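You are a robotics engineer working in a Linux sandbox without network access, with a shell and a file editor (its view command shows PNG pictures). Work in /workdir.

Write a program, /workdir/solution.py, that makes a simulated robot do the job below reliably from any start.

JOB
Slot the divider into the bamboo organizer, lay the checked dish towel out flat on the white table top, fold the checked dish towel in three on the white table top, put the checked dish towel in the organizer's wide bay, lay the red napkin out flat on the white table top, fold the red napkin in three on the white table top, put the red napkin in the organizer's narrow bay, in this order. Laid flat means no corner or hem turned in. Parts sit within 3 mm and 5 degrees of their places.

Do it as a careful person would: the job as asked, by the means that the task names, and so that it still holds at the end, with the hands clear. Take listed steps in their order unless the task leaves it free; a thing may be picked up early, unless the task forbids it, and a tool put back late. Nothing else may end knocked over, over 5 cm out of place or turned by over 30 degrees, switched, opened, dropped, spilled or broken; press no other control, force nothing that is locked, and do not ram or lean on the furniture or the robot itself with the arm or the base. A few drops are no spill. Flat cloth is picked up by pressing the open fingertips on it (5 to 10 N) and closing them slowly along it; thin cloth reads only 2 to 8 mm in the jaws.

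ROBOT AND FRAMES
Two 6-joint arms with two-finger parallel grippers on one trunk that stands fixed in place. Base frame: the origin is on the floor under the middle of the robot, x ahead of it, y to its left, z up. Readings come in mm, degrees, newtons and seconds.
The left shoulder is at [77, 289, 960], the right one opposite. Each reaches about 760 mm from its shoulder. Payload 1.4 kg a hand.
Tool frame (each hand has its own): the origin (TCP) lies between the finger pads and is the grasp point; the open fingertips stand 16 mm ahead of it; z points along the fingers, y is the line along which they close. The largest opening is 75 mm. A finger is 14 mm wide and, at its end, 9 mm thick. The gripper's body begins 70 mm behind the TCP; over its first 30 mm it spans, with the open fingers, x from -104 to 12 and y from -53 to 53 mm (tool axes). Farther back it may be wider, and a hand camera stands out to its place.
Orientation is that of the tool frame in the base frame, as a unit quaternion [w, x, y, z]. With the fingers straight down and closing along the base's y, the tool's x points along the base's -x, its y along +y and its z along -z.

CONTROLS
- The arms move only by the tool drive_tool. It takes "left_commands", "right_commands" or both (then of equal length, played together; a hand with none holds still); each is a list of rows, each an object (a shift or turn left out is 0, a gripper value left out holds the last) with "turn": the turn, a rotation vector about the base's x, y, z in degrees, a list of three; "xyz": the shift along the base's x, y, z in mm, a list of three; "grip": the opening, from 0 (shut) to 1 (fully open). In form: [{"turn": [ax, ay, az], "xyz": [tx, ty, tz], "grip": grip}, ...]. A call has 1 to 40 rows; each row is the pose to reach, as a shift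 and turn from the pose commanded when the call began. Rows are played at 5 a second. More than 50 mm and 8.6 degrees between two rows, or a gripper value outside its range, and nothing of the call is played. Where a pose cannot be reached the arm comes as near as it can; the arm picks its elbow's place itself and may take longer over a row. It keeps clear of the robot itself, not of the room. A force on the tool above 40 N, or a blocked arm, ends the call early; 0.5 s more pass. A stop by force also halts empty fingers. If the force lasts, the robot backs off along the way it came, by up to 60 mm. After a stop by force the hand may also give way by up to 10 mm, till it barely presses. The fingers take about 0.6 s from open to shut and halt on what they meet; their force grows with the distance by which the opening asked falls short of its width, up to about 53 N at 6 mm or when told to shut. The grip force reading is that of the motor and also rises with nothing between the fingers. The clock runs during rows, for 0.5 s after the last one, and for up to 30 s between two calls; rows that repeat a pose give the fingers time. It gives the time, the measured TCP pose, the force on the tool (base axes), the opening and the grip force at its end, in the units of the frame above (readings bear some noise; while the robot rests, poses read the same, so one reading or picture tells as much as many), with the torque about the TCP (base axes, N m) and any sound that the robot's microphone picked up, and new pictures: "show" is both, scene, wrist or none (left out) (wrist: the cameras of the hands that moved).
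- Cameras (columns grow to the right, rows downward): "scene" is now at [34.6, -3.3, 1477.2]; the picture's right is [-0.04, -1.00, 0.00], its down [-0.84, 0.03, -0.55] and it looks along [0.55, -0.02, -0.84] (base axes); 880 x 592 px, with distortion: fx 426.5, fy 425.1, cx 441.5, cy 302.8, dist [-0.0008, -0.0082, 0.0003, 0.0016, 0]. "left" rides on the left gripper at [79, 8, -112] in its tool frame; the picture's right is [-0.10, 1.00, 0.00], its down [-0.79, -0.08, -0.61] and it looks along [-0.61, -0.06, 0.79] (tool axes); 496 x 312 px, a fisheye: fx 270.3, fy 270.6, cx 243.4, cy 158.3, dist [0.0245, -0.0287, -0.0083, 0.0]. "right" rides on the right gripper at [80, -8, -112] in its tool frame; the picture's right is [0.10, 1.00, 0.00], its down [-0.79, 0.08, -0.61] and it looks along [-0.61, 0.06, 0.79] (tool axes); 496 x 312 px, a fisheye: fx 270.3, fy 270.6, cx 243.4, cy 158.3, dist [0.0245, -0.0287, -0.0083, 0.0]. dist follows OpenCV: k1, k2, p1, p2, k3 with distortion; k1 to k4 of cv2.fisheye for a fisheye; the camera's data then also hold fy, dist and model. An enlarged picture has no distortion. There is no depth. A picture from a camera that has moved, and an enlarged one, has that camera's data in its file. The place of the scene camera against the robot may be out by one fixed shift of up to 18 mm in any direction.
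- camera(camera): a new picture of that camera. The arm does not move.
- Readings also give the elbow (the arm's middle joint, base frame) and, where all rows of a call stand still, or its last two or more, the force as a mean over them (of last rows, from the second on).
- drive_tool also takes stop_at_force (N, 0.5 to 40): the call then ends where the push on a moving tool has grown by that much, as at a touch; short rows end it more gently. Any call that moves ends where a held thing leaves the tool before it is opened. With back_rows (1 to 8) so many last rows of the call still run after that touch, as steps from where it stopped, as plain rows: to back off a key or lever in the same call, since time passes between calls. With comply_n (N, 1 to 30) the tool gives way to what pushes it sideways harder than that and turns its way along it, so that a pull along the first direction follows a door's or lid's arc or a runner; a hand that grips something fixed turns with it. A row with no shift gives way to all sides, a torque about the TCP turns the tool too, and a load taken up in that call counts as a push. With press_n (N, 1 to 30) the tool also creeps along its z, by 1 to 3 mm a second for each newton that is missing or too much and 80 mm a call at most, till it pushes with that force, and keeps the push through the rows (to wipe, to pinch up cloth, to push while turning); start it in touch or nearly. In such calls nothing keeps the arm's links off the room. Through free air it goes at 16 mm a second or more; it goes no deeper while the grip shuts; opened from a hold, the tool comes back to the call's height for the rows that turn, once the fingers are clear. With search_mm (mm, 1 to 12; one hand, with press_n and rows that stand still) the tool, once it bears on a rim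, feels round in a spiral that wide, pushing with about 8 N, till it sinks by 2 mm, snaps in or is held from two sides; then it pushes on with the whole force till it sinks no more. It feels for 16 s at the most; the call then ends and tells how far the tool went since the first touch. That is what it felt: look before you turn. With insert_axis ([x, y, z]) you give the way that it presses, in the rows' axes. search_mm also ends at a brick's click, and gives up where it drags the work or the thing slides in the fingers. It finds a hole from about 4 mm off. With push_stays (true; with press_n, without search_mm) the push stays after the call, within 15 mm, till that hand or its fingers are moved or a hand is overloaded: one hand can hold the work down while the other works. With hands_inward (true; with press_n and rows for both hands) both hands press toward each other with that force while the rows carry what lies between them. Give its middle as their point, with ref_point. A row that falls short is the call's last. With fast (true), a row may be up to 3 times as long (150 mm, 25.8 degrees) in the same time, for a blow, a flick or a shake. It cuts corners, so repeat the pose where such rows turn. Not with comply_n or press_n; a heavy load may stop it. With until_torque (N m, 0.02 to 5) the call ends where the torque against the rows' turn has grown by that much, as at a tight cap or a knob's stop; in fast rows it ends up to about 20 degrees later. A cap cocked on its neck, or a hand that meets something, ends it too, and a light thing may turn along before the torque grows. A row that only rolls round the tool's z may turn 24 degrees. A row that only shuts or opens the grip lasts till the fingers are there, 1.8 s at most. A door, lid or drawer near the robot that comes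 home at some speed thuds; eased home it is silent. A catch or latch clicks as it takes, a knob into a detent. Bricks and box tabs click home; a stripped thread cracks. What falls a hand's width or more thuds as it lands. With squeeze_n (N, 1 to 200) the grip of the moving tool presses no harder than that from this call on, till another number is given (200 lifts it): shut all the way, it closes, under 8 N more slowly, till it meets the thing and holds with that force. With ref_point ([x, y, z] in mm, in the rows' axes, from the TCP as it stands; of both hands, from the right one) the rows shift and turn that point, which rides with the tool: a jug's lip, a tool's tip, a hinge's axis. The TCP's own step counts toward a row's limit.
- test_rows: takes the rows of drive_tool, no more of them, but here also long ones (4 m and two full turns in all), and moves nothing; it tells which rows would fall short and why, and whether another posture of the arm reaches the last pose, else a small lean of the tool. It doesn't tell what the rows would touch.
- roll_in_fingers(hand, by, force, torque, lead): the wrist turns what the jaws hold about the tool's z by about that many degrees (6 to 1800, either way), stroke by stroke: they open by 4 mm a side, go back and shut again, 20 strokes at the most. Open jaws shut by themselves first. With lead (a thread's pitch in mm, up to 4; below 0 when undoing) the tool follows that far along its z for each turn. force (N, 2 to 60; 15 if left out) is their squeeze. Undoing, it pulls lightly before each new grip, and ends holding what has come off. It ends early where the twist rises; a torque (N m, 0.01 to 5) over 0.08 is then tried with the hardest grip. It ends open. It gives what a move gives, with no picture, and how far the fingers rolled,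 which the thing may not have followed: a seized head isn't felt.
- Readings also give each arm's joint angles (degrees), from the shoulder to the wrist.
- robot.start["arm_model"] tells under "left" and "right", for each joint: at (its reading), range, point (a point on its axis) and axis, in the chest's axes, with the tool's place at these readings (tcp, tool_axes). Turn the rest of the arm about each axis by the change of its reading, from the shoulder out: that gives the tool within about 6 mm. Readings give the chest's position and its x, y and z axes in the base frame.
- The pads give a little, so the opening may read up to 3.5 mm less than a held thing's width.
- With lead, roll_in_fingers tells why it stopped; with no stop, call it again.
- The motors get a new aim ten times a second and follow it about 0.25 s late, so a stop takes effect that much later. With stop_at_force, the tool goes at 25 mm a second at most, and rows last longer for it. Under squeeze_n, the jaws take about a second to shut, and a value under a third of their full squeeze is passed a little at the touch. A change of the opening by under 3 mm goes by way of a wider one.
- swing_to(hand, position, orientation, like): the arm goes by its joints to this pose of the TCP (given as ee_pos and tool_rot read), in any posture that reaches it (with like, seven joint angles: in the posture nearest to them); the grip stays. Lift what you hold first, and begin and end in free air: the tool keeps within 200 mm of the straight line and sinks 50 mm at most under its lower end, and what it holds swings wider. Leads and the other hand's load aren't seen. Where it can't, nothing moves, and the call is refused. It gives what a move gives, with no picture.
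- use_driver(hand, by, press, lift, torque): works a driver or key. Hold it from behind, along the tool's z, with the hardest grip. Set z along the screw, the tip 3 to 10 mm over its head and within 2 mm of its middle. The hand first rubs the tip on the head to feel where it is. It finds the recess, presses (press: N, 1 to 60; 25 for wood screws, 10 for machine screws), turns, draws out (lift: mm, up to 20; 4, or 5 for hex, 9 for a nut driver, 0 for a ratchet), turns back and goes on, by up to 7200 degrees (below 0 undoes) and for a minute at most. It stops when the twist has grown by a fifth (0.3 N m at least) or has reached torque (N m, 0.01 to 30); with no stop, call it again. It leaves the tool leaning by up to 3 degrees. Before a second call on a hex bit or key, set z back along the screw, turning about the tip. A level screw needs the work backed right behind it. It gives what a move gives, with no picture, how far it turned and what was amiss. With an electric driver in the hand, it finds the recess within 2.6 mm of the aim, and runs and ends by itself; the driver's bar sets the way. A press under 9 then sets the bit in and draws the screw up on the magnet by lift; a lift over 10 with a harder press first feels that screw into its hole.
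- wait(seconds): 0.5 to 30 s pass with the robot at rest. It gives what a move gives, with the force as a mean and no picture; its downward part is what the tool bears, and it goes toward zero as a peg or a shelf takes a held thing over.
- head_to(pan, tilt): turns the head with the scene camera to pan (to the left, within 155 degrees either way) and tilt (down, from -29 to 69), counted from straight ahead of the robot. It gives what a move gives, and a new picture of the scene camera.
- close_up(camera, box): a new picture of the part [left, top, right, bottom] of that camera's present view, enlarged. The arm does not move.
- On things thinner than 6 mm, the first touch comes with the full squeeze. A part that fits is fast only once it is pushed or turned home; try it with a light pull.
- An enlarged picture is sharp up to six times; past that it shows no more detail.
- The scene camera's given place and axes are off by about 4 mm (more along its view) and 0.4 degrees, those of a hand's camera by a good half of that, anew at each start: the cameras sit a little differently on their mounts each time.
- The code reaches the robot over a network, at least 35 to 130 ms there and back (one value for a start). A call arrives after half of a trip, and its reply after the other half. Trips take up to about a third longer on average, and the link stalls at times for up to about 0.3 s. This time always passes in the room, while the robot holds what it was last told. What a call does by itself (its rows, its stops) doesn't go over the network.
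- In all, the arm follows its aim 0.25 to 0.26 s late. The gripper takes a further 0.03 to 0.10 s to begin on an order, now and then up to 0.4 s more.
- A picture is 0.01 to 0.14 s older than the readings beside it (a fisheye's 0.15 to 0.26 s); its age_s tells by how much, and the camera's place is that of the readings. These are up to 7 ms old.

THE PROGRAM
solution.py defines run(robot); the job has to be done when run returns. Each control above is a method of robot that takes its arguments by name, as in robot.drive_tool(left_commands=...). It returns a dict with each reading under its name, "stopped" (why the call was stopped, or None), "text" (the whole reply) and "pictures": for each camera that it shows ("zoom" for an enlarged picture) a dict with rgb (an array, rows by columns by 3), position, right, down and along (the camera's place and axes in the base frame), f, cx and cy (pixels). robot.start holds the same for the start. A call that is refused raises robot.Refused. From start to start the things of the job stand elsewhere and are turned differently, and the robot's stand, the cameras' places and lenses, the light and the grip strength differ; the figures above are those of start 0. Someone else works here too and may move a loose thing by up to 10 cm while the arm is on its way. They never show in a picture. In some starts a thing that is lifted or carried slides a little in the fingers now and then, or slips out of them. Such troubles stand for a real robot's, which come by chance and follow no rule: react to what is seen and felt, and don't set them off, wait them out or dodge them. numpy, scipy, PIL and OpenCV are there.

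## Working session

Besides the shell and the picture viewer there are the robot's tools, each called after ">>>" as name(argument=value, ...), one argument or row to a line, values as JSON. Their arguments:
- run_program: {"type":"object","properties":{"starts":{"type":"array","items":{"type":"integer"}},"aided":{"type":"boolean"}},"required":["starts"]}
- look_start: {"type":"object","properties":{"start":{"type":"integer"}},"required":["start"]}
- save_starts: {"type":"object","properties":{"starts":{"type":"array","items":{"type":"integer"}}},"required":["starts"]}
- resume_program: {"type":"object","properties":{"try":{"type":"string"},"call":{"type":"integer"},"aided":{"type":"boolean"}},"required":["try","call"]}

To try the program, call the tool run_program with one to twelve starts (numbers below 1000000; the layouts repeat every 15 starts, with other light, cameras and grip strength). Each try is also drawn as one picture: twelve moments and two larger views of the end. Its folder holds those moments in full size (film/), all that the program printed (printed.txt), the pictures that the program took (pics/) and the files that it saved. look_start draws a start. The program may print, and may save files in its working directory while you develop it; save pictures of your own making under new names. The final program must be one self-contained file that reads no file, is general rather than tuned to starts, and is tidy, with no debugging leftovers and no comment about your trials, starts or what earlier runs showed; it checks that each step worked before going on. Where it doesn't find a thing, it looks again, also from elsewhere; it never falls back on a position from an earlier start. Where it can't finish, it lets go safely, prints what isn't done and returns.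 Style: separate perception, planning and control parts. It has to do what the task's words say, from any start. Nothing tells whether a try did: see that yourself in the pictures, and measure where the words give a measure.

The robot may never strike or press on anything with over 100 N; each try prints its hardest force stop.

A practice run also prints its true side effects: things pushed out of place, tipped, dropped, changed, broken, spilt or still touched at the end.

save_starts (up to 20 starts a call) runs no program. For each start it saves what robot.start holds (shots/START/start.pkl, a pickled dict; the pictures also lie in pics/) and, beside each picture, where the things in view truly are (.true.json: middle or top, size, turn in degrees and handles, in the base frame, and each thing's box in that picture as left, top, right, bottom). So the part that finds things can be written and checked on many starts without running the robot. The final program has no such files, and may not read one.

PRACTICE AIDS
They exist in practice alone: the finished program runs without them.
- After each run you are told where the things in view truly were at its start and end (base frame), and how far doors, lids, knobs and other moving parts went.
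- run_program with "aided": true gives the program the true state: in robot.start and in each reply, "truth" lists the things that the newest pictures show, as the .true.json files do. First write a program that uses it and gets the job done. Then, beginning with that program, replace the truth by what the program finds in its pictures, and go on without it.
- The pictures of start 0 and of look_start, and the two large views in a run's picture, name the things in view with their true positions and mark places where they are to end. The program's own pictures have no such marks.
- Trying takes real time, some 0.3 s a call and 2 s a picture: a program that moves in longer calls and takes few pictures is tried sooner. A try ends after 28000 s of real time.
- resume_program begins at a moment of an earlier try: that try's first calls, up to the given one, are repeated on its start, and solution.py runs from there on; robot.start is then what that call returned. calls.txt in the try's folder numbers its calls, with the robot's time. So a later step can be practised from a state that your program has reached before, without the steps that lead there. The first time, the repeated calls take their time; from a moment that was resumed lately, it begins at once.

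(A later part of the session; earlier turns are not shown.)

```bash
cd /workdir && cat src/c_plan.py
```

```text
# ---------------------------------------------------------------------------------------------
# Planning
# ---------------------------------------------------------------------------------------------

JOINT_MARGIN, MOST_FACING = 10.0, 125.0
SLIDE_INSET, STRETCH, HEEL, TRAIL = 15.5, 4.5, 5.0, 8.0
PLEAT_WIDTH, PLEAT_INSET, FOLD_LEAN = 56.0, 13.0, 28.0
OVERHANG = 18.0
WAITING = np.array([330.0, -480.0])
HOVER = 22.0
PARKED = {hand: Pose(np.array([250.0, 400.0 * side, 1005.0]), pointing(25 * side, 5)) for hand, side in SIDE.items()}


def leant_apart(ways, gap=22.0):
    """The waypoints with each hand leant to its own side just as far as the arms need to pass each other."""
    def leant(poses, lean):
        return {hand: pose.turned([1, 0, 0], -SIDE[hand] * lean) for hand, pose in poses.items()}

    if len(ways) < 2:
        return ways
    steps = [dict(zip(ways, poses)) for poses in zip(*ways.values())]
    leans = [next((lean for lean in range(0, 24, 3) if arm_gap(
        {hand: within_reach(hand, pose) for hand, pose in leant(poses, lean).items()}) > gap), 24) for poses in steps]
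    steps = [leant(poses, lean) for poses, lean in zip(steps, ndimage.maximum_filter1d(leans, 3))]
    return {hand: [poses[hand] for poses in steps] for hand in ways}


def exits(poses):
    """Ways up from these poses and out to the hands' own sides, the plainest first."""
    for rise, aside in product((80.0, 35.0), (0.0, 90.0)):
        ways = {}
        for hand, pose in poses.items():
            top = pose.shifted(UP * rise)
            out = at_height(heading(azimuth(hand, pose.tip) + 90 * SIDE[hand]), 0.3) * aside
            ways[hand] = [top, top.shifted(out)]
        yield leant_apart(ways)


def ways_down(goals):
    """Ways to come down on these poses from above, the plainest first."""
    return ({hand: ways[hand][::-1] + [goal] for hand, goal in goals.items()} for ways in exits(goals))


def ways_out(poses):
    """Ways from these poses to the parked ones, the plainest first."""
    high = all(pose.tip[2] > PARKED[hand].tip[2] - 100 for hand, pose in poses.items())
    return ({hand: ways[hand] + [PARKED[hand]] for hand in poses}
            for ways in [{hand: [pose, pose] for hand, pose in poses.items()}] * high + list(exits(poses)))


def clearance(pose, opening, obstacles):
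    return min([box.distance(hand_points(pose, opening)).min() for box in obstacles], default=99.0)


def lowered(pose, level, obstacles):
    """The pose brought down to just over the table, or over what stands on it there."""
    while pose.tip[2] > level + 25 and clearance(pose.shifted(-5 * UP), 30, obstacles) > 12:
        pose = pose.shifted(-5 * UP)
    return pose


def home_sheet(cloth, organizer, rest, front):
    """Where a cloth is to lie flat: beside the organizer, between the table's front edge and the divider's rest."""
    near = np.clip(rest.corners()[:, 0].min() - 18 - cloth.width, front + 8, front + 25)
    middle = organizer.corners()[:, 1].max() + 41 + TOWEL.length / 2 + (TOWEL.length - cloth.length) / 4
    return Sheet(np.array([near + cloth.width / 2, middle]), 0.0, cloth.width, cloth.length)


def slide_way(hand, places, level, obstacles):
    """The hand's poses with its fingertips at these places, for as far as it can follow them."""
    def fits(pose):
        return (joint_room(hand, pose) >= JOINT_MARGIN and pose.rot[2, 2] < -np.cos(np.radians(37))
                and clearance(pose, 0, obstacles) > 5)

    def pose_at(place, twist):
        facing = np.clip(azimuth(hand, place) + twist, -MOST_FACING, MOST_FACING)
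        pose = within_reach(hand, Pose(at_height(place, level), pointing(facing, 12)), JOINT_MARGIN + 2)
        return pose.shifted(at_height(HEEL * unit(pose.rot[:2, 2]), 0))

    return max((list(takewhile(fits, (pose_at(place, twist) for place in places))) for twist in (0, 45, -45, 90, -90)), key=len)


def side_by_side(ways):
    """The ways brought to one length and leant apart; None where the arms cannot follow them together."""
    count = max(len(way) for way in ways.values())
    ways = leant_apart({hand: way + way[-1:] * (count - len(way)) for hand, way in ways.items()}, 30)
    apart = len(ways) == 1 or all(arm_gap(dict(zip(ways, poses))) > 25 for poses in zip(*ways.values()))
    return ways if apart and all(joint_room(hand, pose) > JOINT_MARGIN / 2 for hand in ways for pose in ways[hand]) else None


def spans(corners):
    return norm(corners[:, None] - corners)


def disorder(corners, goal):
    """How far four corners are from lying spread out at those of the goal."""
    return np.clip(spans(goal) - spans(corners), 0, None).sum() / 2 + 0.4 * norm(corners - goal).sum()


def dragged(corners, shifts, goal):
    """Where the corners come to lie when some are shifted and draw the others after them."""
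    corners, lengths = corners.copy(), spans(goal)
    for _ in range(8):
        for i, shift in shifts.items():
            corners[i] += shift / 8
        for i, j in permutations(range(4), 2):
            if i not in shifts and norm(corners[i] - corners[j]) > lengths[i, j]:
                corners[i] = corners[j] + unit(corners[i] - corners[j]) * lengths[i, j]
    return corners


def plan_slides(sighting, home, level, obstacles, front, tried):
    """Ways on which fingertips draw one or two corners home, those that spread the cloth most first.

    `tried` counts how often each choice of corners has been used in vain.
    """
    outward = [unit(ahead * home.ahead + across * home.across) for ahead, across in Sheet.SIGNS]
    corners = [sighting.corner_toward(heading(bearing(way) + sighting.turned())) for way in outward]
    points, goal, ways = np.array([corner.point for corner in corners]), home.corners(), {}
    for hand, i in product(SIDE, range(4)):
        start = sighting.inset(corners[i].point, -corners[i].outward, SLIDE_INSET)
        end = goal[i] + np.sqrt(2) * (STRETCH - SLIDE_INSET) * outward[i]
        if start[0] > front + 8:
            ways[hand, i] = slide_way(hand, np.linspace(start, end, 11), level, obstacles)

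    def worth(keys):
        shifts = {i: (goal[i] - points[i]) * (len(ways[hand, i]) - 1) / 10 for hand, i in keys}
        doubt = sum(max(corners[i].flaw - 1.2, 0) * min(norm(shift), 100) / 2 for i, shift in shifts.items())
        strain = np.mean([norm(ways[key][0].tip - FOOT[key[0]]) for key in keys]) / 150
        return (4 * len(keys) - disorder(dragged(points, shifts, goal), goal) - doubt - strain
                - 15 * tried[frozenset(shifts)])

    singles = [key for key in ways if ways[key]]
    pairs = [(a, b) for a, b in combinations(singles, 2) if a[0] != b[0] and norm(points[a[1]] - points[b[1]]) > 100]
    for keys in sorted([(key,) for key in singles] + pairs, key=worth, reverse=True):
        yield frozenset(i for _, i in keys), side_by_side({key[0]: ways[key] for key in keys})


def plan_edge_hang(sighting, home, level, obstacles, front):
    """Ways on which fingertips push most of the cloth over the table's edge and draw it home again, or None."""
    sheet, ways, behind, inside = sighting.sheet, {}, 60.0, 24.0
    for hand, side in SIDE.items():
        start = sighting.inset(sheet.point(sheet.depth / 2 - behind, side * sheet.span / 2), -side * sheet.across, inside)
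        back = home.point(home.depth / 2 - behind + TRAIL, side * (home.span / 2 - inside + 2))
        out = [front + 24, back[1]]
        places = np.vstack([np.linspace(start, out, 7), np.linspace(out, back, 7)[1:]])
        ways[hand] = slide_way(hand, places, level, obstacles)
        if len(ways[hand]) < len(places):
            return None
    return side_by_side(ways)


def plan_quarter_turn(sighting, home, level, obstacles):
    """Ways on which fingertips near two opposite corners swing the cloth round till its left hem is the near one, or None."""
    sheet, ways, shares = sighting.sheet, {}, np.linspace(0, 1, 9)
    drift = home.point(-5, -40) - sheet.centre
    for hand, side in SIDE.items():
        spoke = sheet.point(side * 0.36 * sheet.depth, side * 0.36 * sheet.span) - sheet.centre
        places = [sheet.centre + share * drift + norm(spoke) * heading(bearing(spoke) + share * (94 - sheet.yaw))
                  for share in shares]
        ways[hand] = slide_way(hand, places, level, obstacles)
        if len(ways[hand]) < len(places):
            return None
    return side_by_side(ways)


@dataclass
class Pinch:
    """Open fingertips come down on both sides of `spot` and close across the bearing `yaw`."""
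    spot: np.ndarray
    yaw: float
    pitch: float
    cost: float = 0.0

    def pose(self, height, roll=0.0):
        return Pose(at_height(self.spot, height), pointing(self.yaw, self.pitch, roll))


def pinch_options(hand, spot, facing, level, obstacles, slant=30.0):
    """The ways in which a hand that faces about this bearing can pinch at a spot, the easiest first."""
    options = []
    for skew, pitch in product(np.arange(-slant, slant + 1, 15.0), np.arange(2.0, 38.5, 6.0)):
        pinch = Pinch(np.asarray(spot, float), facing + skew, pitch)
        pose = pinch.pose(level)
        if min(joint_room(hand, pose), joint_room(hand, pinch.pose(level + 25))) < JOINT_MARGIN or stand_room(pose) < 6:
            continue
        room = clearance(pose, PLEAT_WIDTH, obstacles)
        if room > 3:
            pinch.cost = (skew / 15) ** 2 + ((pitch - 28) / 25) ** 2 + max(12 - room, 0) / 12
            options.append(pinch)
    return sorted(options, key=lambda pinch: pinch.cost)


def plan_crease_holds(sighting, level, obstacles):
    """Pairs of pinches at both ends of the crease a third of the way in from the cloth's left hem, the easiest first."""
    sheet, pairs = sighting.sheet, []
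    spots = [sighting.inset(sheet.point(end * sheet.depth / 2, sheet.span / 6), -end * sheet.ahead, PLEAT_INSET) + 3 * sheet.ahead
             for end in (-1, 1)]
    for order in permutations(spots):
        options = [[(pinch, arm_balls(hand, pinch.pose(level + 10))) for pinch in pinch_options(hand, spot, sheet.yaw, level, obstacles)]
                   for hand, spot in zip(SIDE, order)]
        for (left, left_balls), (right, right_balls) in product(*options):
            gap = gap_between(left_balls, right_balls)
            if gap > 16:
                pairs.append((left.cost + right.cost + (max(28 - gap, 0) / 15) ** 2, {"left": left, "right": right}))
    return [pinches for _, pinches in sorted(pairs, key=lambda pair: pair[0])]


def fold_arc(panel):
    """Places (to the left, up, lean) through which the held crease rises by a panel and goes over onto the right hem.

    The rise draws the right hem some way after it, which keeps the end of the arc within reach.
    """
    height, fold = panel - 3, 10 - 0.28 * panel
    rise = [(0.0, 30.0, 6.0), (10.0, height, 14.0)]
    over = [(fold, height, 18.0), (fold - 0.5 * height, 0.87 * height, 22.0),
            (fold - 0.87 * (height - 8), 0.5 * height, 26.0), (fold - height + 8, 13.0, FOLD_LEAN)]
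    return rise, over


def carrying(pinches, sheet, places, level):
    """The hands' ways with the cloth taut between them, through places counted from the pinches.

    The hands lean to the right by up to the given angle, as far as their reach and the other arm allow.
    """
    middle = np.mean([pinch.spot for pinch in pinches.values()], axis=0)
    ways = {hand: [] for hand in pinches}
    for aside, up, most in places:
        poses = {hand: pinch.pose(level + up).shifted(at_height(aside * sheet.across + 2 * unit(pinch.spot - middle), 0))
                 for hand, pinch in pinches.items()}
        for hand in ("right", "left"):
            choice = [poses[hand].turned(at_height(sheet.ahead, 0), lean) for lean in np.arange(most, -30.0, -3.0)]
            poses[hand] = max(choice, key=lambda pose: 5 * min(joint_room(hand, pose), JOINT_MARGIN)
                              + (hand == "left") * min(arm_gap({**poses, hand: pose}), 23))
            ways[hand].append(poses[hand])
    return ways


def plan_overhang(sighting, level, obstacles, front):
    """The way on which the right fingertips square the folded strip and draw its end out over the table's edge, or None."""
    sheet, behind = sighting.sheet, 55.0
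    start = sighting.inset(sheet.point(-sheet.depth / 2, 0), sheet.ahead, 0) + behind * sheet.ahead
    end = [front - OVERHANG - TRAIL + behind, sheet.centre[1]]
    way = slide_way("right", np.linspace(start, end, 3), level, obstacles)
    if len(way) < 3:
        return None
    return {"right": [Pose(pose.tip, way[0].turned(UP, -sheet.yaw * i / 2).rot) for i, pose in enumerate(way)]}


def scooping(edge):
    """Poses and openings by which the near finger dips below the table's edge, comes up under the strip and clamps it."""
    poses, widths = [], []
    for ahead, up, width, roll in ((-33, 45, 75, 25), (-33, -19, 75, 25), (-10, -21, 75, 31), (-8, -7, 55, 31),
                                   (-5, 6, 30, 31), (0, 10, 12, 31), (4, 11, 0, 31)):
        rot = pointing(90, 0, -roll)
        poses.append(Pose(edge + [ahead, 0, up] - rot[:, 1] * width / 2, rot))
        widths.append(width)
    return poses, widths


def stowing_ways(edge, cloth, hanging, bay, level):
    """Lift the strip by its end, brush its tail over the bay's near wall, lay it down and wipe the held end flat.

    `hanging` is the strip's length from the fingertips on.
    """
    def holding(point, yaw, least_roll):
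        choice = [Pose(point, pointing(yaw + across, 0, -roll)) for across in (90, 82) for roll in np.arange(least_roll, 60.0, 2.0)]
        return next((pose for pose in choice if joint_room("right", pose) > JOINT_MARGIN), choice[0])

    def in_line(ahead, height, least_roll):
        return holding(at_height(bay.point(ahead, 0), level + height), bay.yaw, least_roll)

    wall, end = -bay.depth / 2, hanging - cloth.width / 2
    rising = [holding(edge + [ahead, 0, height], 0, 31) for ahead, height in ((10, 0.3 * hanging), (60, hanging + 20))]
    crossing = [holding(edge + [50, -30, hanging + 75], 0, 31), in_line(wall - 20, hanging + 75, 24)]
    laying = [in_line(wall - 45, hanging + 60, 20), in_line(wall - 45, hanging + 8, 16), in_line(wall + 60, 0.85 * hanging, 16),
              in_line(wall + 140, 0.45 * hanging, 0), in_line(end - 25, 30, 0), in_line(end, 20, 0)]
    wiping = [in_line(min(end + 35, -wall - 36), height, 0) for height in (26, 90)]
    return rising, crossing, laying, wiping


def plan_nudge(sighting, bay, shift, level):
    """The way on which the right fingertips draw a strip that lies in its bay by this shift, or None."""
    height = DIVIDER_SIZE[2] + ORGANIZER_FLOOR
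    walls = [Box.standing(bay.point(ahead * bay.depth, across * bay.span), level, bay.yaw, np.array([bay.depth, bay.span, height]))
             for ahead, across in ((1, 0), (-1, 0), (0, 1), (0, -1))]
    for lead in np.arange(85.0, 0.0, -15.0):
        start = bay.point((sighting.sheet.centre - bay.centre) @ bay.ahead + lead * unit(shift) @ bay.ahead, 0)
        way = slide_way("right", np.linspace(start, start + shift + TRAIL / 2 * unit(shift), 3), level + 8, walls)
        if len(way) == 3:
            return {"right": way}
    return None


@dataclass
class DividerGrasp:
    """The open hand at the divider's top edge, the shut hand, and the divider as it then stands."""
    open_pose: Pose
    shut_pose: Pose
    divider: Box


def plan_divider_grasp(divider):
    """Grip the top edge near its middle; where the arm must lean across the divider, this tips toward the hand."""
    along = at_height(heading(wrap(divider.yaw - 50, 180) + 50), 0)
    away, yaw = np.cross(along, UP), bearing(along)
    leans = [turn(-along, lean) for lean in range(0, 58, 2)]
    best = np.inf, None
    for pitch, offset in product((28.0, 20.0), (0.0, 12.0, 24.0)):
        rot, top = pointing(yaw, pitch), divider.point([0, 0, DIVIDER_SIZE[2] / 2]) - along * offset
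        hinge = top - away * REST_SIZE[1] / 2 - UP * (DIVIDER_SIZE[2] + REST_FLOOR)
        opened = [Pose(top - lean @ (13 * UP + 10 * (lean @ away)[2] * away), lean @ rot) for lean in leans]
        shut = [Pose(hinge + lean @ (top - 23 * UP - hinge), lean @ rot) for lean in leans]
        first, second = (next((i for i, pose in enumerate(poses) if joint_room("right", pose) > 5), np.inf)
                         for poses in (opened, shut))
        if first + second + offset / 10 < best[0]:
            tipped = Box(hinge + leans[second] @ (divider.centre - hinge), leans[second] @ turn(UP, yaw), DIVIDER_SIZE)
            best = first + second + offset / 10, DividerGrasp(opened[first], shut[second], tipped)
    return best[1]


def leading_end(seat, gap, depth, tilt=4.0, aside=0.0):
    """The tilted divider with its near, lower corner `gap` from the near wall and `depth` under the rim."""
    corner = DIVIDER_SIZE * [-0.5, 0, -0.5]
    return seat.moved([gap + ORGANIZER_WALL - ORGANIZER_SIZE[0] / 2, aside, corner[2] + RIM - depth], pitch=-tilt).moved(-corner)


def wiggling(seat, start, end, swings, sway):
    """The divider's places from one (gap, depth, tilt) to another, swinging sideways so that its ends find the slot."""
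    shares = (np.arange(swings) + 0.5) / swings
    return [leading_end(seat, *(np.add(start, np.subtract(end, start) * share)), sway * (-1) ** swing)
            for swing, share in enumerate(shares)] + [leading_end(seat, *end)]


class Carried:
    """A box in a hand."""

    def __init__(self, pose, box):
        self.offset, self.rot, self.size = (box.centre - pose.tip) @ pose.rot, pose.rot.T @ box.rot, box.size

    def box(self, pose):
        return Box(pose.tip + pose.rot @ self.offset, pose.rot @ self.rot, self.size)

    def pose(self, box):
        rot = box.rot @ self.rot.T
        return Pose(box.centre - rot @ self.offset, rot)
```

```bash
cd /workdir && cat src/d_ctl.py src/g_cloth.py
```

```text
# ---------------------------------------------------------------------------------------------
# Control
# ---------------------------------------------------------------------------------------------

FAST, CARRY, SLOW = 210.0, 120.0, 40.0
PRESS_GIVE = 1.8
PLANNED_GAP, LEAST_GAP = 11.0, 2.0
ROWS_PER_SECOND, ROWS_PER_CALL, ROW_TURN = 5.0, 40, 7.5
DOWN_SPEEDS, OUT_SPEEDS = [FAST, CARRY, CARRY], [CARRY, FAST, FAST]


class Arms:
    """Both arms, moved in true poses and kept clear of each other."""

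    def __init__(self, robot):
        self.robot = robot
        self.state = dict(robot.start)
        self.settled = True
        self.errors = {hand: ArmErrors(hand) for hand in SIDE}

    def call(self, control, **arguments):
        try:
            reply = getattr(self.robot, control)(**arguments)
        except self.robot.Refused as refusal:
            raise Setback(f"{control} was refused: {refusal}") from refusal
        self.state.update(reply)
        self.settled = control == "wait" or (self.settled and control not in ("drive_tool", "swing_to"))
        return reply

    def reading(self, hand):
        w, x, y, z = self.state[hand + "_tool_rot"]
        rot = Rotation.from_quat([x, y, z, w]).as_matrix()
        return Pose(np.array(self.state[hand + "_ee_pos"]) + FINGER_REACH * rot[:, 2], rot)

    def pose(self, hand):
        return self.errors[hand].correct(self.reading(hand))

    def force(self, hand):
        return np.array(self.state[hand + "_wrist_force"], float)

    def opening(self, hand):
        return self.state[hand + "_opening"]

    def hand_picture(self, hand):
        """A picture from the hand's camera, taken once the hand is at rest."""
        if not self.settled:
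            self.call("wait", seconds=0.8)
        data = self.call("camera", camera=hand)["pictures"][hand]
        return Picture(data).remount(self.reading(hand), self.pose(hand), self.errors[hand].camera)

    def aim(self, hand, pose):
        """The reading at which the hand truly stands at the pose, leant if reaching needs it."""
        return within_reach(hand, self.errors[hand].correct(pose, -1), 4.0)

    def play(self, rows, grips=None, heed_slips=True, **options):
        """Drive through read poses, one a row; gives why it stopped early, or None.

        `grips` gives a hand one opening (mm), or one for each row.
        """
        count, first, origins = len(next(iter(rows.values()))), 0, None
        while first < count:
            origins, last, commands = origins or {hand: self.reading(hand) for hand in rows}, first + ROWS_PER_CALL, {}
            for hand, poses in rows.items():
                lines = [{"xyz": (pose.tcp - origins[hand].tcp).tolist(),
                          "turn": turn_between(origins[hand].rot, pose.rot).tolist()} for pose in poses[first:last]]
                if grips and hand in grips:
                    for line, width in zip(lines, np.broadcast_to(grips[hand], count)[first:]):
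                        line["grip"] = float(width / FULL_OPENING)
                commands[hand + "_commands"] = lines
            reply = self.call("drive_tool", **commands, **options)
            if reply["stopped"] and (heed_slips or "left the tool" not in reply["stopped"]):
                return reply["stopped"]
            short = re.search(r"(?:as far as the arm can:|stopped in) row (\d+)", reply["text"])
            first = first + int(short.group(1)) if short else min(last, count)
            origins = None if short else {hand: poses[first - 1] for hand, poses in rows.items()}
        return None

    def readings(self):
        return {hand: self.reading(hand) for hand in SIDE}

    def corrected(self, readings):
        return {hand: self.errors[hand].correct(pose) for hand, pose in readings.items()}

    def route(self, ways, speed, start=None):
        """Rows through the waypoints, at these speeds (mm/s) for the legs, eased in and out."""
        track, clock = [start or self.readings()], [0.0]
        here = self.corrected(track[0])
        legs = len(next(iter(ways.values())))
        for leg, leg_speed in enumerate(np.broadcast_to(speed, legs)):
            goal = {hand: ways[hand][leg] for hand in ways}
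            parts = 1 + int(max(max(norm(goal[h].tip - here[h].tip) / 25, norm(turn_between(here[h].rot, goal[h].rot)) / 8)
                                for h in ways))
            for part in range(1, parts + 1):
                last, step = track[-1], {h: self.aim(h, here[h].toward(goal[h], part / parts)) for h in ways}
                clock.append(clock[-1] + 1e-3 + max(
                    max(norm(step[h].tcp - last[h].tcp) * ROWS_PER_SECOND / leg_speed,
                        norm(turn_between(last[h].rot, step[h].rot)) / ROW_TURN) for h in ways))
                track.append(step)
            here = goal
        count, paces = 0, np.zeros(0)
        while paces.sum() < clock[-1]:
            count += 1
            paces = np.minimum(1.0, 0.45 * np.minimum(np.arange(count) + 1, count - np.arange(count)))
        marks = np.interp(np.cumsum(paces) * clock[-1] / paces.sum(), clock, np.arange(len(clock)))
        firsts = np.minimum(marks.astype(int), len(track) - 2)
        return {h: [track[i][h].toward(track[i + 1][h], mark - i) for i, mark in zip(firsts, marks)] for h in ways}

    def passable(self, rows, start, gap=LEAST_GAP):
        """Whether the arms keep this far apart and within their joints' ranges on these rows."""
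        standing = self.corrected(start)
        least_gap = min(gap, arm_gap(standing) - 5)
        least_room = min(-4.0, *(joint_room(hand, start[hand]) - 3 for hand in rows))
        return all(arm_gap({**standing, **self.corrected(row)}) > least_gap
                   and all(joint_room(hand, pose) > least_room for hand, pose in row.items())
                   for row in (dict(zip(rows, poses)) for poses in zip(*rows.values())))

    def after(self, start, ways, speed, gap):
        """The readings at the end of these ways; None where the arms cannot pass along them."""
        rows = self.route(ways, speed, start)
        return {**start, **{hand: poses[-1] for hand, poses in rows.items()}} if self.passable(rows, start, gap) else None

    def find_moves(self, start, choice, poses, speed, gap=PLANNED_GAP):
        """Passable ways out of `choice(poses)`, for the hands together or else in turn, and the readings after them."""
        for groups in [[list(poses)]] + [[[hand], [OTHER[hand]]] for hand in poses if len(poses) > 1]:
            moves, now = [], start
            for group in groups:
                trials = ((ways, self.after(now, ways, speed, gap)) for ways in choice({hand: poses[hand] for hand in group}))
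                ways, now = next((trial for trial in trials if trial[1]), (None, None))
                if not now:
                    break
                moves.append(ways)
            else:
                return moves, now
        return None, None

    def can_follow(self, ways):
        """Whether the hands can come down on these ways, follow them and draw back again."""
        if not ways:
            return False
        now = self.find_moves(self.readings(), ways_down, {h: way[0].shifted(UP * HOVER) for h, way in ways.items()}, DOWN_SPEEDS)[1]
        now = now and self.after(now, {hand: way + [way[-1].shifted(UP * HOVER)] for hand, way in ways.items()}, CARRY, PLANNED_GAP)
        return bool(now and self.find_moves(now, ways_out, self.corrected({h: now[h] for h in ways}), OUT_SPEEDS)[1])

    def move(self, ways, speed=FAST, grips=None, hold=0, **options):
        """Move hands through lists of true poses; a Setback if they cannot pass or do not arrive."""
        rows = {hand: poses + poses[-1:] * hold for hand, poses in self.route(ways, speed).items()}
        if not self.passable(rows, self.readings()):
            raise Setback("the arms cannot pass along their ways")
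        stopped = self.play(rows, grips, **options)
        if stopped and "left the tool" in stopped:
            raise Setback("the held thing slipped out")
        if stopped:
            raise Setback(stopped)
        if max(norm(self.reading(hand).tip - rows[hand][-1].tip) for hand in rows) > 50:
            raise Setback("a hand did not arrive")

    def shift(self, shifts, speed=SLOW, **options):
        self.move({hand: [self.pose(hand).shifted(shift)] for hand, shift in shifts.items()}, speed, **options)

    def stand(self, hands, rows, grips=None, **options):
        return self.play({hand: [self.reading(hand)] * rows for hand in hands}, grips, **options)

    def get_there(self, choice, poses, speed, **options):
        moves = next(filter(None, (self.find_moves(self.readings(), choice, poses, speed, gap)[0]
                                   for gap in (PLANNED_GAP, LEAST_GAP + 2))), None)
        if not moves:
            raise Setback("the arms find no way past each other")
        for ways in moves:
            self.move(ways, speed, **options)

    def hover(self, goals, opening):
        """Come down from above to just over these poses."""
        self.get_there(ways_down, {hand: goal.shifted(UP * HOVER) for hand, goal in goals.items()}, DOWN_SPEEDS,
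                       grips=dict.fromkeys(goals, opening), hold=1)

    def park(self):
        """Rise and draw back out of the scene camera's view; where no way is found, the arms swing back by their joints."""
        def away():
            return {hand: self.pose(hand) for hand in SIDE if norm(self.pose(hand).tip - PARKED[hand].tip) > 40}

        with suppress(Setback):
            if away():
                self.get_there(ways_out, away(), OUT_SPEEDS, heed_slips=False)
        for hand in list(away()) * 2:
            with suppress(Setback):
                if hand in away():
                    self.swing_back(hand)
        if away():
            raise Setback("the arms cannot draw back")
        for errors in self.errors.values():
            errors.trim[:] = 0

    def swing_back(self, hand):
        log('swing back', hand)  # dev
        with suppress(Setback):
            self.play({hand: [self.reading(hand).shifted(UP * height) for height in range(15, 121, 15)]}, heed_slips=False)
        goal = self.aim(hand, PARKED[hand])
        x, y, z, w = Rotation.from_matrix(goal.rot).as_quat()
        self.call("swing_to", hand=hand, position=goal.tcp.tolist(), orientation=[w, x, y, z],
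                  like=list(self.robot.start[hand + "_joint angles"]))

    def touch_down(self, hands, press):
        """Let the fingertips sink till they bear on what is below them with about `press` newtons."""
        for _ in range(12):
            before = {hand: self.reading(hand).tip[2] for hand in hands}
            self.press({hand: [self.reading(hand)] * 4 for hand in hands}, press)
            if all(before[h] - self.reading(h).tip[2] < 2 or self.force(h)[2] > max(0.8 * press, 5) for h in hands):
                return
        raise Setback("the fingers meet nothing below them")

    def press(self, rows, press, grips=None):
        """Play rows while the fingertips keep pressing down."""
        stopped = self.play(rows, grips, heed_slips=False, press_n=press, insert_axis=[0, 0, -1])
        if stopped:
            raise Setback(stopped)

    def slide(self, ways, press, speed=80.0):
        """Draw the fingertips, which rest at the ways' beginnings, along them with a light push."""
        offsets = {hand: self.pose(hand).tip - way[0].tip for hand, way in ways.items()}
        rows = self.route({hand: [pose.shifted(offsets[hand]) for pose in way[1:]] for hand, way in ways.items()}, speed)
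        self.press({hand: poses + poses[-1:] * 2 for hand, poses in rows.items()}, press)
        self.shift({hand: UP * 18 for hand in ways}, 60)

    def work_through(self, hand, poses, widths, rows=4):
        """Move a hand through these poses with an opening for each, in so many rows from one to the next."""
        shares = np.arange(1, rows + 1) / rows
        steps = [self.aim(hand, start.toward(end, share)) for start, end in zip(poses, poses[1:]) for share in shares]
        grips = [start + (end - start) * share for start, end in zip(widths, widths[1:]) for share in shares]
        stopped = self.play({hand: steps + steps[-1:] * 3}, {hand: grips + grips[-1:] * 3}, heed_slips=False)
        if stopped:
            raise Setback(stopped)

    def work_fingers(self, hands, widths, press):
        """Take the pressing fingers through these openings, with a slight creep that keeps the joints from sticking."""
        rows = {hand: [self.reading(hand).shifted(0.3 * row * at_height(self.reading(hand).rot[:2, 1], 0))
                       for row in range(len(widths))] for hand in hands}
        self.press(rows, press, dict.fromkeys(hands, widths))

    def gather(self, hands, press):
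        """Shut the open fingertips slowly along the cloth that they press on, and lift a little."""
        self.work_fingers(hands, PLEAT_WIDTH * np.array([0.8, 0.6, 0.4, 0.2, 0, 0]), press)
        self.play(self.route({hand: [self.pose(hand).shifted(UP * 12)] for hand in hands}, 30))

    def smooth_out(self, hands, press=6.0):
        """Let go by undoing the pinch, which presses the gathered cloth flat again."""
        self.touch_down(hands, press)
        self.work_fingers(hands, PLEAT_WIDTH * np.array([0.2, 0.4, 0.6, 0.8, 1, 1, 1]), press)
        self.shift({hand: UP * 25 for hand in hands}, 60)


# ---------------------------------------------------------------------------------------------
# The job: flattening, folding and stowing a cloth
# ---------------------------------------------------------------------------------------------

def set_down(station, goals, press):
    """Lower the fingertips from just above these poses till they press on the cloth."""
    station.arms.move({hand: [goal.shifted(UP * height) for height in (12, 6)] for hand, goal in goals.items()}, [60, SLOW])
    station.arms.touch_down(goals, press)


def land(station, sighting, goals, opening, press, thickness=1.0):
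    """Set fingertips on the cloth, see through the hands' cameras where they truly are, and mend that."""
    arms = station.arms
    arms.hover(goals, opening)
    set_down(station, goals, press)
    for hand in goals:
        pose, trim = arms.pose(hand), arms.errors[hand].trim
        sunk = station.level + thickness / 2 + 7 * abs(pose.rot[2, 0]) - pose.tip[2]
        trim[2] = np.clip(sunk, -8, 8)
        shift, likeness = match_views(sighting, arms.hand_picture(hand), arms.pose(hand), arms.opening(hand),
                                      station.level + thickness)
        log('match', hand, shift, likeness, 'z', sunk, 'off', pose.tip[:2] - shift - goals[hand].tip[:2])  # dev
        if likeness < 0.45:
            raise Setback(f"the {sighting.cloth.name} is not where it was seen")
        if likeness > 0.75 and sunk > -12:
            trim[:2] = -shift
    astray = {hand: goal for hand, goal in goals.items() if norm((arms.pose(hand).tip - goal.tip)[:2]) > 4}
    if astray:
        arms.shift({hand: UP * 14 for hand in astray}, 60)
        set_down(station, astray, press)


def slide_cloth(station, sighting, ways, thickness=1.0, press=3.5):
    """Take the cloth along the table under the shut fingertips."""
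    if ways is None:
        raise Setback(f"the {sighting.cloth.name} is out of reach")
    log('slide', {hand: (way[0].tip[:2] - D['off'][:2], way[-1].tip[:2] - D['off'][:2]) for hand, way in ways.items()})  # dev
    land(station, sighting, {hand: way[0] for hand, way in ways.items()}, 0, press, thickness)
    station.arms.slide(ways, press)


def pinch_up(station, sighting, pinches):
    """Pinch the cloth with each hand; a hand that gets nothing tries again."""
    arms = station.arms
    for attempt, (roll, press) in enumerate(((0, 7), (-1.5, 9), (1.5, 9), (0, 12))):
        goals = {hand: pinch.pose(station.level + 0.5, roll) for hand, pinch in pinches.items()}
        if attempt:
            set_down(station, goals, press)
        else:
            land(station, sighting, goals, PLEAT_WIDTH, press)
        arms.gather(pinches, press)
        log('pinched', {hand: arms.opening(hand) for hand in pinches})  # dev
        pinches = {hand: pinch for hand, pinch in pinches.items() if arms.opening(hand) < 0.45}
        if not pinches:
            return
        arms.smooth_out(pinches)
    raise Setback(f"the fingers do not get hold of the {sighting.cloth.name}")


def flatten(station, cloth, tried):
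    """Draw the corners out till the cloth lies flat in its place; gives it as last seen.

    What is still turned in then is let hang over the table's edge, where it falls open; a square cloth is turned
    to bring each of its hems there.
    """
    best, idle, hung = 0.0, 0, False
    for attempt in range(20):
        sighting, home = station.search(station.find_cloth, cloth), station.home(cloth)
        slack, sheet, scene = sighting.slack(), sighting.sheet, (station.level, station.obstacles)
        placed = norm(sheet.corners() - home.corners()).max() < 20 and sheet.corners()[:, 0].min() > station.front + 3
        if slack < 5.5 + attempt / 4 and placed:
            return sighting
        idle, best = 0 if sighting.cover > best + 0.015 else idle + 1, max(best, sighting.cover)
        if attempt and not idle:
            tried.clear()
        squared = slack < 70 and abs(sighting.turned()) < 10
        ways = None
        if slack > 5.5 and (squared or (idle > 1 and sighting.cover > 0.7)):
            narrow = cloth.length - sheet.span > 18 and cloth.width - sheet.depth < 10
            if cloth.length == cloth.width and (narrow or hung and slack > 15):
                ways, hung = plan_quarter_turn(sighting, home, *scene), False
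                log('edge turn', ways is not None)  # dev
            elif not hung or idle > 3:
                ways, hung, best = plan_edge_hang(sighting, home, *scene, station.front), True, 0.0
                log('edge hang', ways is not None)  # dev
        if not station.arms.can_follow(ways):
            choice = plan_slides(sighting, home, *scene, station.front, tried)
            corners, ways = next((slides for slides in choice if station.arms.can_follow(slides[1])), (None, None))
            tried[corners] += 1
        slide_cloth(station, sighting, ways)
    raise Setback(f"the {cloth.name} does not lie flat")


def fold_in_three(station, sighting):
    """Lift the flat cloth by the crease after its left third and lay that on the right hem."""
    arms, sheet = station.arms, sighting.sheet
    rise, over = fold_arc(sheet.span / 3)
    pinches = next((pinches for pinches in plan_crease_holds(sighting, station.level, station.obstacles)[:40]
                    if arms.can_follow({hand: [pinches[hand].pose(station.level)] + way
                                        for hand, way in carrying(pinches, sheet, rise + over, station.level).items()})), None)
    if pinches is None:
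        raise Setback(f"the hands cannot reach both ends of the {sighting.cloth.name}'s crease")
    log('fold', {h: (p.spot - D['off'][:2], round(p.yaw), p.pitch) for h, p in pinches.items()})  # dev
    pinch_up(station, sighting, pinches)
    arms.move(carrying(pinches, sheet, rise, station.level), 70, hold=1)
    arms.move(carrying(pinches, sheet, over, station.level), 70, hold=1)
    log('end', {h: (arms.pose(h).tip - D['off'], round(np.degrees(np.arcsin(arms.pose(h).rot[2, 1]))), arms.opening(h)) for h in SIDE})  # dev
    [snap(arms, hand, 'end') for hand in SIDE]  # dev
    arms.stand(SIDE, 2, dict.fromkeys(SIDE, 20))
    arms.move(carrying(pinches, sheet, over[-1] + np.array([(-30, 0, 0), (-34, 35, 0)]), station.level), 60)


def take_strip(station, sighting):
    """Let the folded strip's end jut over the table's edge and clamp all its layers there; gives the place on the edge."""
    arms, sheet = station.arms, sighting.sheet
    slide_cloth(station, sighting, plan_overhang(sighting, station.level, station.obstacles, station.front), thickness=6)
    edge = at_height([station.front, sheet.centre[1]], station.level)
    poses, widths = scooping(edge)
    arms.move({"right": [arms.pose("right").shifted(UP * 25), poses[0]]}, CARRY, {"right": FULL_OPENING})
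    arms.move({"right": poses[1:2]}, 60, hold=2)
    snap(arms, 'right', 'dip')  # dev
    arms.move({"right": poses[2:3]}, SLOW, hold=2)
    arms.work_through("right", poses[2:], widths[2:])
    snap(arms, 'right', 'clamp'); log('clamped', arms.opening('right'))  # dev
    if arms.opening("right") < 2.0:
        raise Setback(f"the fingers do not get hold of the folded {sighting.cloth.name}")
    return edge


def stow(station, sighting):
    """Take the folded strip by its near end and lay it into its bay."""
    arms, cloth = station.arms, sighting.cloth
    station.find_organizer()
    edge = take_strip(station, sighting)
    tail = station.look_for(station.find_cloth, cloth, 4).line[:, 0]
    hanging = np.clip(np.percentile(tail, 92) - arms.pose("right").tip[0], cloth.width - 70, cloth.width - 20)
    log('hanging', np.percentile(tail, 92) - arms.pose("right").tip[0], 'bite', cloth.width - hanging)  # dev
    arms.move({"right": stowing_ways(edge, cloth, hanging, station.bay(cloth), station.level)[0]}, 100, hold=2)
    arms.errors["right"].trim[:] = 0
    for _ in range(3):
        _, crossing, laying, wiping = stowing_ways(edge, cloth, hanging, station.bay(cloth), station.level)
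        arms.move({"right": crossing}, CARRY, hold=2)
        if station.organizer_stays():
            break
        arms.move({"right": crossing[:1]}, CARRY, hold=2)
        station.look_for(station.find_organizer)
    snap(arms, 'right', 'hang'); log('hang', arms.opening('right'))  # dev
    arms.move({"right": laying}, [CARRY, CARRY, 80, 80, 80, 80], hold=2)
    log('laid', arms.pose('right').tip - D['off'], arms.opening('right')); snap(arms, 'right', 'laid')  # dev
    arms.stand(["right"], 3, {"right": 22})
    arms.move({"right": wiping}, 60)


def nudge(station, sighting, shift):
    """Draw a strip along the floor of its bay."""
    ways = plan_nudge(sighting, station.bay(sighting.cloth), shift, station.level)
    if ways is None:
        raise Setback(f"the fingers cannot reach the {sighting.cloth.name} in its bay")
    station.arms.hover({"right": ways["right"][0]}, 0)
    set_down(station, {"right": ways["right"][0]}, 3.5)
    station.arms.slide(ways, 3.5, 40)


def put_away(station, cloth, done):
    """Look how the cloth lies and take the step that this calls for, till it lies folded in its bay."""
    reason, nudges, tried = "it does not come to lie well", 0, Counter()
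    for _ in range(12):
        try:
            sighting = station.search(station.find_cloth, cloth, 6)
            station.find_organizer()
            if done[cloth] and station.bay(cloth).beyond(sighting.middle) < 0:
                sighting = station.find_cloth(cloth, ORGANIZER_FLOOR + 4)
                shift = misplacement(sighting, station.bay(cloth))
                zoom(station, 'done', (320, -480), (680, -160)); log(truth(cloth.name))  # dev
                if shift is None or nudges == 3:
                    done[cloth] = 3
                    return
                nudges += 1
                nudge(station, sighting, shift)
            elif done[cloth] and sighting.fold_error() < 22:
                done[cloth] = 2
                keep(station, 'fold' + cloth.name[0])  # dev
                stow(station, sighting)
            else:
                done[cloth] = 0
                sighting = flatten(station, cloth, tried)
                done[cloth] = 1
                keep(station, 'flat' + cloth.name[0])  # dev
                fold_in_three(station, sighting)
        except Setback as setback:
            reason = setback
            let_go(station)
    raise Setback(reason)
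```

```bash
cd /workdir && cat src/e_look.py; cat dev/dbg.py; cat dev/y2.py
```

```text
# ---------------------------------------------------------------------------------------------
# Looking about
# ---------------------------------------------------------------------------------------------

class Station:
    """The robot at its table: it looks, and keeps what it has found."""
    GAZES = ((0.0, 56.0), (-25.0, 54.0), (25.0, 54.0), (0.0, 44.0))

    def __init__(self, robot):
        self.arms = Arms(robot)
        self.gaze = self.scene = self.organizer = self.rest = self.front = self.slot = None
        self.level, self.camera_shift = TABLE_HEIGHT, np.zeros(3)

    @property
    def obstacles(self):
        return [box for box in (self.organizer, self.rest) if box]

    def scene_picture(self, data):
        return Picture({**data, "position": data["position"] - self.camera_shift})

    def overview(self):
        self.scene = self.scene_picture(self.arms.call("camera", camera="scene")["pictures"]["scene"])
        return self.scene

    def close_up(self, points, margin=10):
        pixels, size = self.scene.project(np.array(points, float)), np.array(self.scene.rgb.shape[1::-1])
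        box = np.r_[np.clip(pixels.min(0) - margin, 0, size - 20), np.clip(pixels.max(0) + margin, 20, size)]
        return self.scene_picture(self.arms.call("close_up", camera="scene", box=[int(v) for v in box])["pictures"]["zoom"])

    def whole_view(self):
        return TopView(self.scene, (200, -650), (950, 600), self.level, 3.0)

    def look_for(self, find, *what):
        """Find a thing in a new picture; where it is not found, look again with the head turned."""
        for gaze in self.GAZES:
            if gaze != self.gaze:
                self.arms.call("head_to", pan=gaze[0], tilt=gaze[1])
                self.gaze = gaze
            self.overview()
            try:
                return find(*what)
            except Setback:
                if gaze == self.GAZES[-1]:
                    raise

    def search(self, find, *what):
        """Take the hands out of the view and look for a thing."""
        self.arms.park()
        return self.look_for(find, *what)

    def fit_organizer(self, x, y, yaw):
        """The organizer near a guess, the length of its outline that agrees, and the picture of it."""
        picture = self.close_up(Box.standing([x, y], self.level, yaw, ORGANIZER_SIZE + 20).corners())
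        values, agreeing = fit_boxes(picture, lambda v: [Box.standing(v[:2], v[3], v[2], ORGANIZER_SIZE)],
                                     [x, y, yaw, self.level], [20, 20, 5, 0.01 if self.organizer else 15], 30)
        log('organizer', values[:2] - D['off'][:2], values[2], agreeing)  # dev
        return Box.standing(values[:2], values[3], values[2], ORGANIZER_SIZE), agreeing, picture

    def find_organizer(self):
        """Fit the organizer where it last stood, else wherever a wooden patch of its size shows."""
        guesses = [[*box.centre[:2], box.yaw] for box in [self.organizer] if box]
        for centre, sides, yaw in wood_patches(self.whole_view(), self.scene.origin, 45):
            if norm(sides - ORGANIZER_SIZE[:2] - 20) < 70:
                guesses.append([*centre, wrap(yaw, 90)])
        for guess in guesses:
            box, agreeing, picture = self.fit_organizer(*guess)
            if agreeing > 600:
                self.organizer, self.level = box, box.foot
                return picture
        raise Setback("the organizer is not in view")

    def organizer_stays(self):
        """Whether the organizer still stands where it did; an arm may hide part of it."""
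        self.overview()
        box, agreeing, _ = self.fit_organizer(*self.organizer.centre[:2], self.organizer.yaw)
        return agreeing > 300 and norm(box.corners() - self.organizer.corners()).max() < 4

    def follow_organizer(self):
        """Keep track of the organizer while an arm hides part of it; tells whether it is seen well enough."""
        self.overview()
        box, agreeing, _ = self.fit_organizer(*self.organizer.centre[:2], self.organizer.yaw)
        shift = norm(box.corners() - self.organizer.corners()).max()
        if agreeing > 550 and shift > 1.5:
            self.organizer = box
        return agreeing > 550 or (agreeing > 300 and shift < 4)

    def survey(self):
        """Find the organizer, the side of its slot and the table's front edge."""
        picture = self.find_organizer()
        self.slot = slot_side(picture, self.organizer)
        self.front = front_edge(self.whole_view())

    def recentre(self):
        """Put the error that both arms seem to share down to the place of the scene camera."""
        poses = {hand: Pose(np.array([430.0, 80 * side, self.level]), pointing(-30 * side, 10)) for hand, side in SIDE.items()}
        shift = np.mean([pose.tip - poses[hand].tip for hand, pose in self.arms.corrected(poses).items()], axis=0)
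        for errors in self.arms.errors.values():
            errors.values[6:9] -= shift
        self.organizer.centre = self.organizer.centre - shift
        self.camera_shift, self.level, self.front = self.camera_shift + shift, self.level - shift[2], self.front - shift[0]
        D['off'] = D['off'] - shift; log('recentre', shift, D['off'])  # dev

    def loose_wood(self):
        return wood_patches(self.whole_view(), self.scene.origin, 6, self.organizer)

    def find_divider(self):
        """The divider where it stands, in its rest or in the organizer."""
        for centre, sides, yaw in self.loose_wood():
            if 200 < sides[0] < 360 and 25 < sides[1] < 110:
                guess = [*centre, yaw, 0]
                picture = self.close_up(divider_in_rest(guess, self.level)[0].corners(), 20)
                values, agreeing = fit_boxes(picture, lambda v: divider_in_rest(v, self.level), guess, [20, 20, 5, 20], 25)
                if agreeing > 380:
                    divider, self.rest = divider_in_rest(values, self.level)
                    return divider
        picture = self.find_organizer()
        guesses = [self.seat().moved([0, aside, abs(pitch) / 7.5 * RIM / 2], pitch) for aside in (-10, 0, 10) for pitch in (-7.5, 0, 7.5)]
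        divider, agreeing = max((fit_divider(picture, guess, 8) for guess in guesses + [self.slantwise()]), key=lambda fit: fit[1])
        log('in organizer', self.seat().offset(divider), divider.yaw, agreeing)  # dev
        if agreeing < 280:
            raise Setback("the divider is not in view")
        return divider

    def find_rest(self):
        """Note where the empty rest stands, if it shows."""
        for centre, sides, yaw in self.loose_wood():
            if norm(sides - REST_SIZE[:2] - 12) < 30:
                picture = self.close_up(Box.standing(centre, self.level, yaw, REST_SIZE + 30).corners())
                values, agreeing = fit_boxes(picture, lambda v: [Box.standing(v[:2], self.level, v[2], REST_SIZE)],
                                             [*centre, yaw], [10, 10, 5], 15)
                if agreeing > 150:
                    self.rest = Box.standing(values[:2], self.level, values[2], REST_SIZE)

    def measure_divider(self, guess, gate):
        self.overview()
        return fit_divider(self.close_up(guess.corners(), 15 + gate // 2), guess, gate)

    def seat(self):
        """The divider as it stands in the slot."""
        height = ORGANIZER_FLOOR + (DIVIDER_SIZE[2] - ORGANIZER_SIZE[2]) / 2
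        return Box(self.organizer.point([0, self.slot * SLOT_OFFSET, height]), self.organizer.rot, DIVIDER_SIZE)

    def slantwise(self):
        """The divider as it stands free on the organizer's floor, from corner to corner."""
        return self.seat().moved([0, -self.slot * SLOT_OFFSET, 0], yaw=40)

    def check_seated(self):
        """A Setback unless the divider's outline fits the slot better than with an end left on the rim."""
        self.find_organizer()
        seat = self.seat()
        picture = self.close_up(seat.corners(), 25)
        seen, agreeing = fit_divider(picture, seat, 8)
        raised = max(fit_divider(picture, seat.moved(UP * RIM / 2, pitch), 8)[1] for pitch in (-7.5, 7.5))
        log('seated', seat.offset(seen), agreeing, raised)  # dev
        if agreeing < max(200, raised) or abs(seat.offset(seen)[1]) > 2.5:
            raise Setback("the divider is not seen in the slot")

    def bay(self, cloth):
        """The floor of the bay that the cloth belongs in."""
        side = -self.slot if cloth.wide_bay else self.slot
        wall = side * (ORGANIZER_SIZE[1] / 2 - ORGANIZER_WALL)
        divider = self.slot * SLOT_OFFSET + side * DIVIDER_SIZE[1] / 2
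        return Sheet(self.organizer.point([0, (wall + divider) / 2, 0])[:2], self.organizer.yaw,
                     ORGANIZER_SIZE[0] - 2 * ORGANIZER_WALL, abs(wall - divider))

    def home(self, cloth):
        return home_sheet(cloth, self.organizer, self.rest, self.front)

    def find_cloth(self, cloth, height=1.0):
        """The cloth's outline, taken to lie this high over the table."""
        view = TopView(self.scene, (200, -650), (950, 600), self.level + height, 3.0)
        lines = view.outlines(view.cloth_mask(cloth), 1500)
        if not lines:
            raise Setback(f"the {cloth.name} is not in view")
        points = np.vstack([line for line in lines if norm(line.mean(0) - lines[0].mean(0)) < cloth.length])
        low, high = points.min(0) - 35, points.max(0) + 35
        picture = self.close_up([[x, y, self.level + height] for x in (low[0], high[0]) for y in (low[1], high[1])], 0)
        self.picture = picture  # dev
        view = TopView(picture, low, high, self.level + height)
        lines = view.outlines(view.cloth_mask(cloth), 1500)
        if not lines:
            raise Setback(f"the {cloth.name} is not clear in the picture")
        return Sighting(cloth, view, lines[0])

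    def free_spot(self, wish):
        """The bare place on the table nearest to `wish`."""
        view = self.whole_view()
        bare = view.seen & (np.abs(view.warm) < 0.2) & (view.light > -0.7)
        places = view.points[view.morph(view.morph(bare, cv2.MORPH_CLOSE, 3), cv2.MORPH_ERODE, 36)][:, :2]
        if not len(places):
            raise Setback("there is no bare place on the table")
        return places[np.argmin(norm(places - wish))]


# ---- dev hooks
import os,time,pickle,traceback
from PIL import Image
np.set_printoptions(precision=1,suppress=True,linewidth=220)
START=int(re.search(r'start(\d+)',os.getcwd()).group(1)) if re.search(r'start(\d+)',os.getcwd()) else 0
D=dict(n=0,t=0,t0=time.time(),k=0,truth={},off=np.zeros(3))
def log(*a):
    with open('log.txt','a') as f: print(f"[{D['n']} t={D['t']:.0f}]",*[round(float(x),2) if isinstance(x,(float,np.floating)) else str(x).replace("array","").replace("np.float64","") for x in a],file=f)
_call=Arms.call
def call(self,control,**a):
    r=_call(self,control,**a); D['n']+=1; D['t']=self.state['time']; D['arms']=self
    for t in r.get('truth',[]) or []: D['truth'][t['name']]=t
    if control=='drive_tool':
        for l in r['text'].split('\n'):
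            if not any(k in l for k in ('time:','_ee_pos','_tool_rot','wrist_force','ft_torque','_opening','finger_force','joint angles','_elbow','chest','head pan','mean force','joints allow','stops so far','truth','picture','as was asked')): log('   !',l[:170],*([self.force('right'),self.pose('right').tip] if 'force on' in l else []))
    return r
Arms.call=call
_si=Setback.__init__
def _init(self,*a): Exception.__init__(self,*a); log('SETBACK',*a)
Setback.__init__=_init
def truth(name):
    for k,t in D['truth'].items():
        if name in k: return t
def save(tag,im):
    D['k']+=1; Image.fromarray(np.ascontiguousarray(im)).save(f"d{D['k']:03d}_{D['n']}_{tag}.jpg",quality=88)
def top_rgb(pic,v):
    px=pic.project(v.points).astype(np.float32); return cv2.remap(pic.rgb,px[...,0],px[...,1],cv2.INTER_LINEAR).astype(np.uint8)[::-1,::-1].copy()
def draw(pic,s,marks=()):
    v=s.view; im=top_rgb(pic,v); H,W=im.shape[:2]; P=lambda p:(int(round(W-1-(p[1]-v.low[1]))),int(round(H-1-(p[0]-v.low[0]))))
    for p in s.line[::4]: cv2.circle(im,P(p),0,(0,255,0),-1)
    for c in s.corners:
        cv2.circle(im,P(c.point),3,(255,0,255),1); cv2.putText(im,f'{c.flaw:.1f}',P(c.point+c.outward*14+[0,10]),0,0.4,(255,0,0),1)
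    return im
def over(pic,boxes,tag):
    im=pic.rgb.astype(np.uint8).copy()
    for b in boxes:
        c=b.corners()
        for i,j in Box.EDGES:
            for p in pic.project(np.linspace(c[i],c[j],2+int(norm(c[i]-c[j])/6))): cv2.circle(im,(int(round(p[0])),int(round(p[1]))),0,(0,255,0),-1)
    save(tag,im)
_find=Station.find_cloth
def find_cloth(self,cloth,*a):
    s=_find(self,cloth,*a); save('look'+cloth.name[0],draw(self.picture,s)); t=truth(cloth.name); h=s.sheet; o=D['off'][:2]
    log('look',cloth.name[:3],'cover',s.cover,'c',h.centre-o,np.array([h.depth,h.span]),'yaw',h.yaw,'slack',s.slack(),'fold',s.fold_error(),'| true',*([np.array(t['corners']).astype(int).tolist(),t['top_z']] if t else [])); return s
Station.find_cloth=find_cloth
_survey=Station.survey
def survey(self):
    _survey(self); t=truth('bamboo org'); D['off']=self.organizer.centre-(t['centre'] if t else [485,-322,762])-[0,0,0.5]; log('survey',D['off'],self.slot,self.front-D['off'][0])
Station.survey=survey
_fd=fit_divider
def fit_divider(picture,guess,gate):
    b,ag=_fd(picture,guess,gate); over(picture,[b],'div'); t=truth('divider') or {}
    log('divider fit',(b.centre-guess.centre),ag,'meas',b.centre-D['off'],b.yaw,np.degrees(b.rot[2,0]),'true',t.get('centre'),t.get('yaw'),t.get('foot_top_z')); return b,ag
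_fa=fit_arm_errors
def fit_arm_errors(e,v,t,o):
    _fa(e,v,t,o)
    if t: log('cal',e.hand,e.values)
def tlog(S,tag):
    if not D['truth']: log(tag,S.arms.force('right'),S.arms.opening('right')); return zoom(S,tag,(320,-480),(680,-160))
    S.overview(); log(tag,*[(np.array(t['centre'],int),int(t['yaw']),t['tilt'],np.array(t['foot_top_z'],int)) for t in (truth('divider'),truth('slotted') if tag[:4] in 'open clos lift' else truth('bamboo org')) if t],S.arms.force('right'),S.arms.opening('right'))
def snap(arms,hand,tag):
    save(tag+hand[0],arms.call('camera',camera=hand)['pictures'][hand]['rgb'][:230,40:450][::-1,::-1])
def zoom(S,tag,lo=(300,-150),hi=(620,280)):
    S.overview(); save(tag,S.close_up([[x+D['off'][0],y+D['off'][1],S.level] for x in (lo[0],hi[0]) for y in (lo[1],hi[1])]).rgb.astype(np.uint8)[::2,::2])
def guarded(f):
    def run(robot):
        try: f(robot)
        except Exception: log(traceback.format_exc()[-900:]); print('EXC')
        log('end real',time.time()-D['t0'])
    return run
def keep(S,name='state'):
    pickle.dump(dict(n=D['n'],off=D['off'],plain={k:getattr(S,k) for k in('gaze','level','front','slot','camera_shift')},boxes={k:vars(getattr(S,k)) for k in('organizer','rest') if getattr(S,k)},err={h:vars(e) for h,e in S.arms.errors.items()}),open(name+'.pkl','wb')); log('keep',name)
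def restore(robot,f):
    S=Station(robot); d=pickle.load(open(f,'rb')); vars(S).update(d['plain']); vars(S).update({k:Box(**v) for k,v in d['boxes'].items()}); D['off']=d['off']
    for h,e in d['err'].items(): vars(S.arms.errors[h]).update(e)
    return S
def variant():
    import fcntl
    with open('/workdir/dev/queue.txt','r+') as f:
        fcntl.flock(f,fcntl.LOCK_EX); L=f.read().strip().split('\n'); f.seek(0); f.truncate(); f.write('\n'.join(L[1:]))
    log(L[0]); return eval('dict('+L[0]+')')
def side_view(A,tag):
    save(tag,A.call('close_up',camera='scene',box=[290,190,590,490])['pictures']['zoom']['rgb'][::2,::2]); snap(A,'right',tag)
_run=run
@guarded
def run(robot):
    _run(robot)
```

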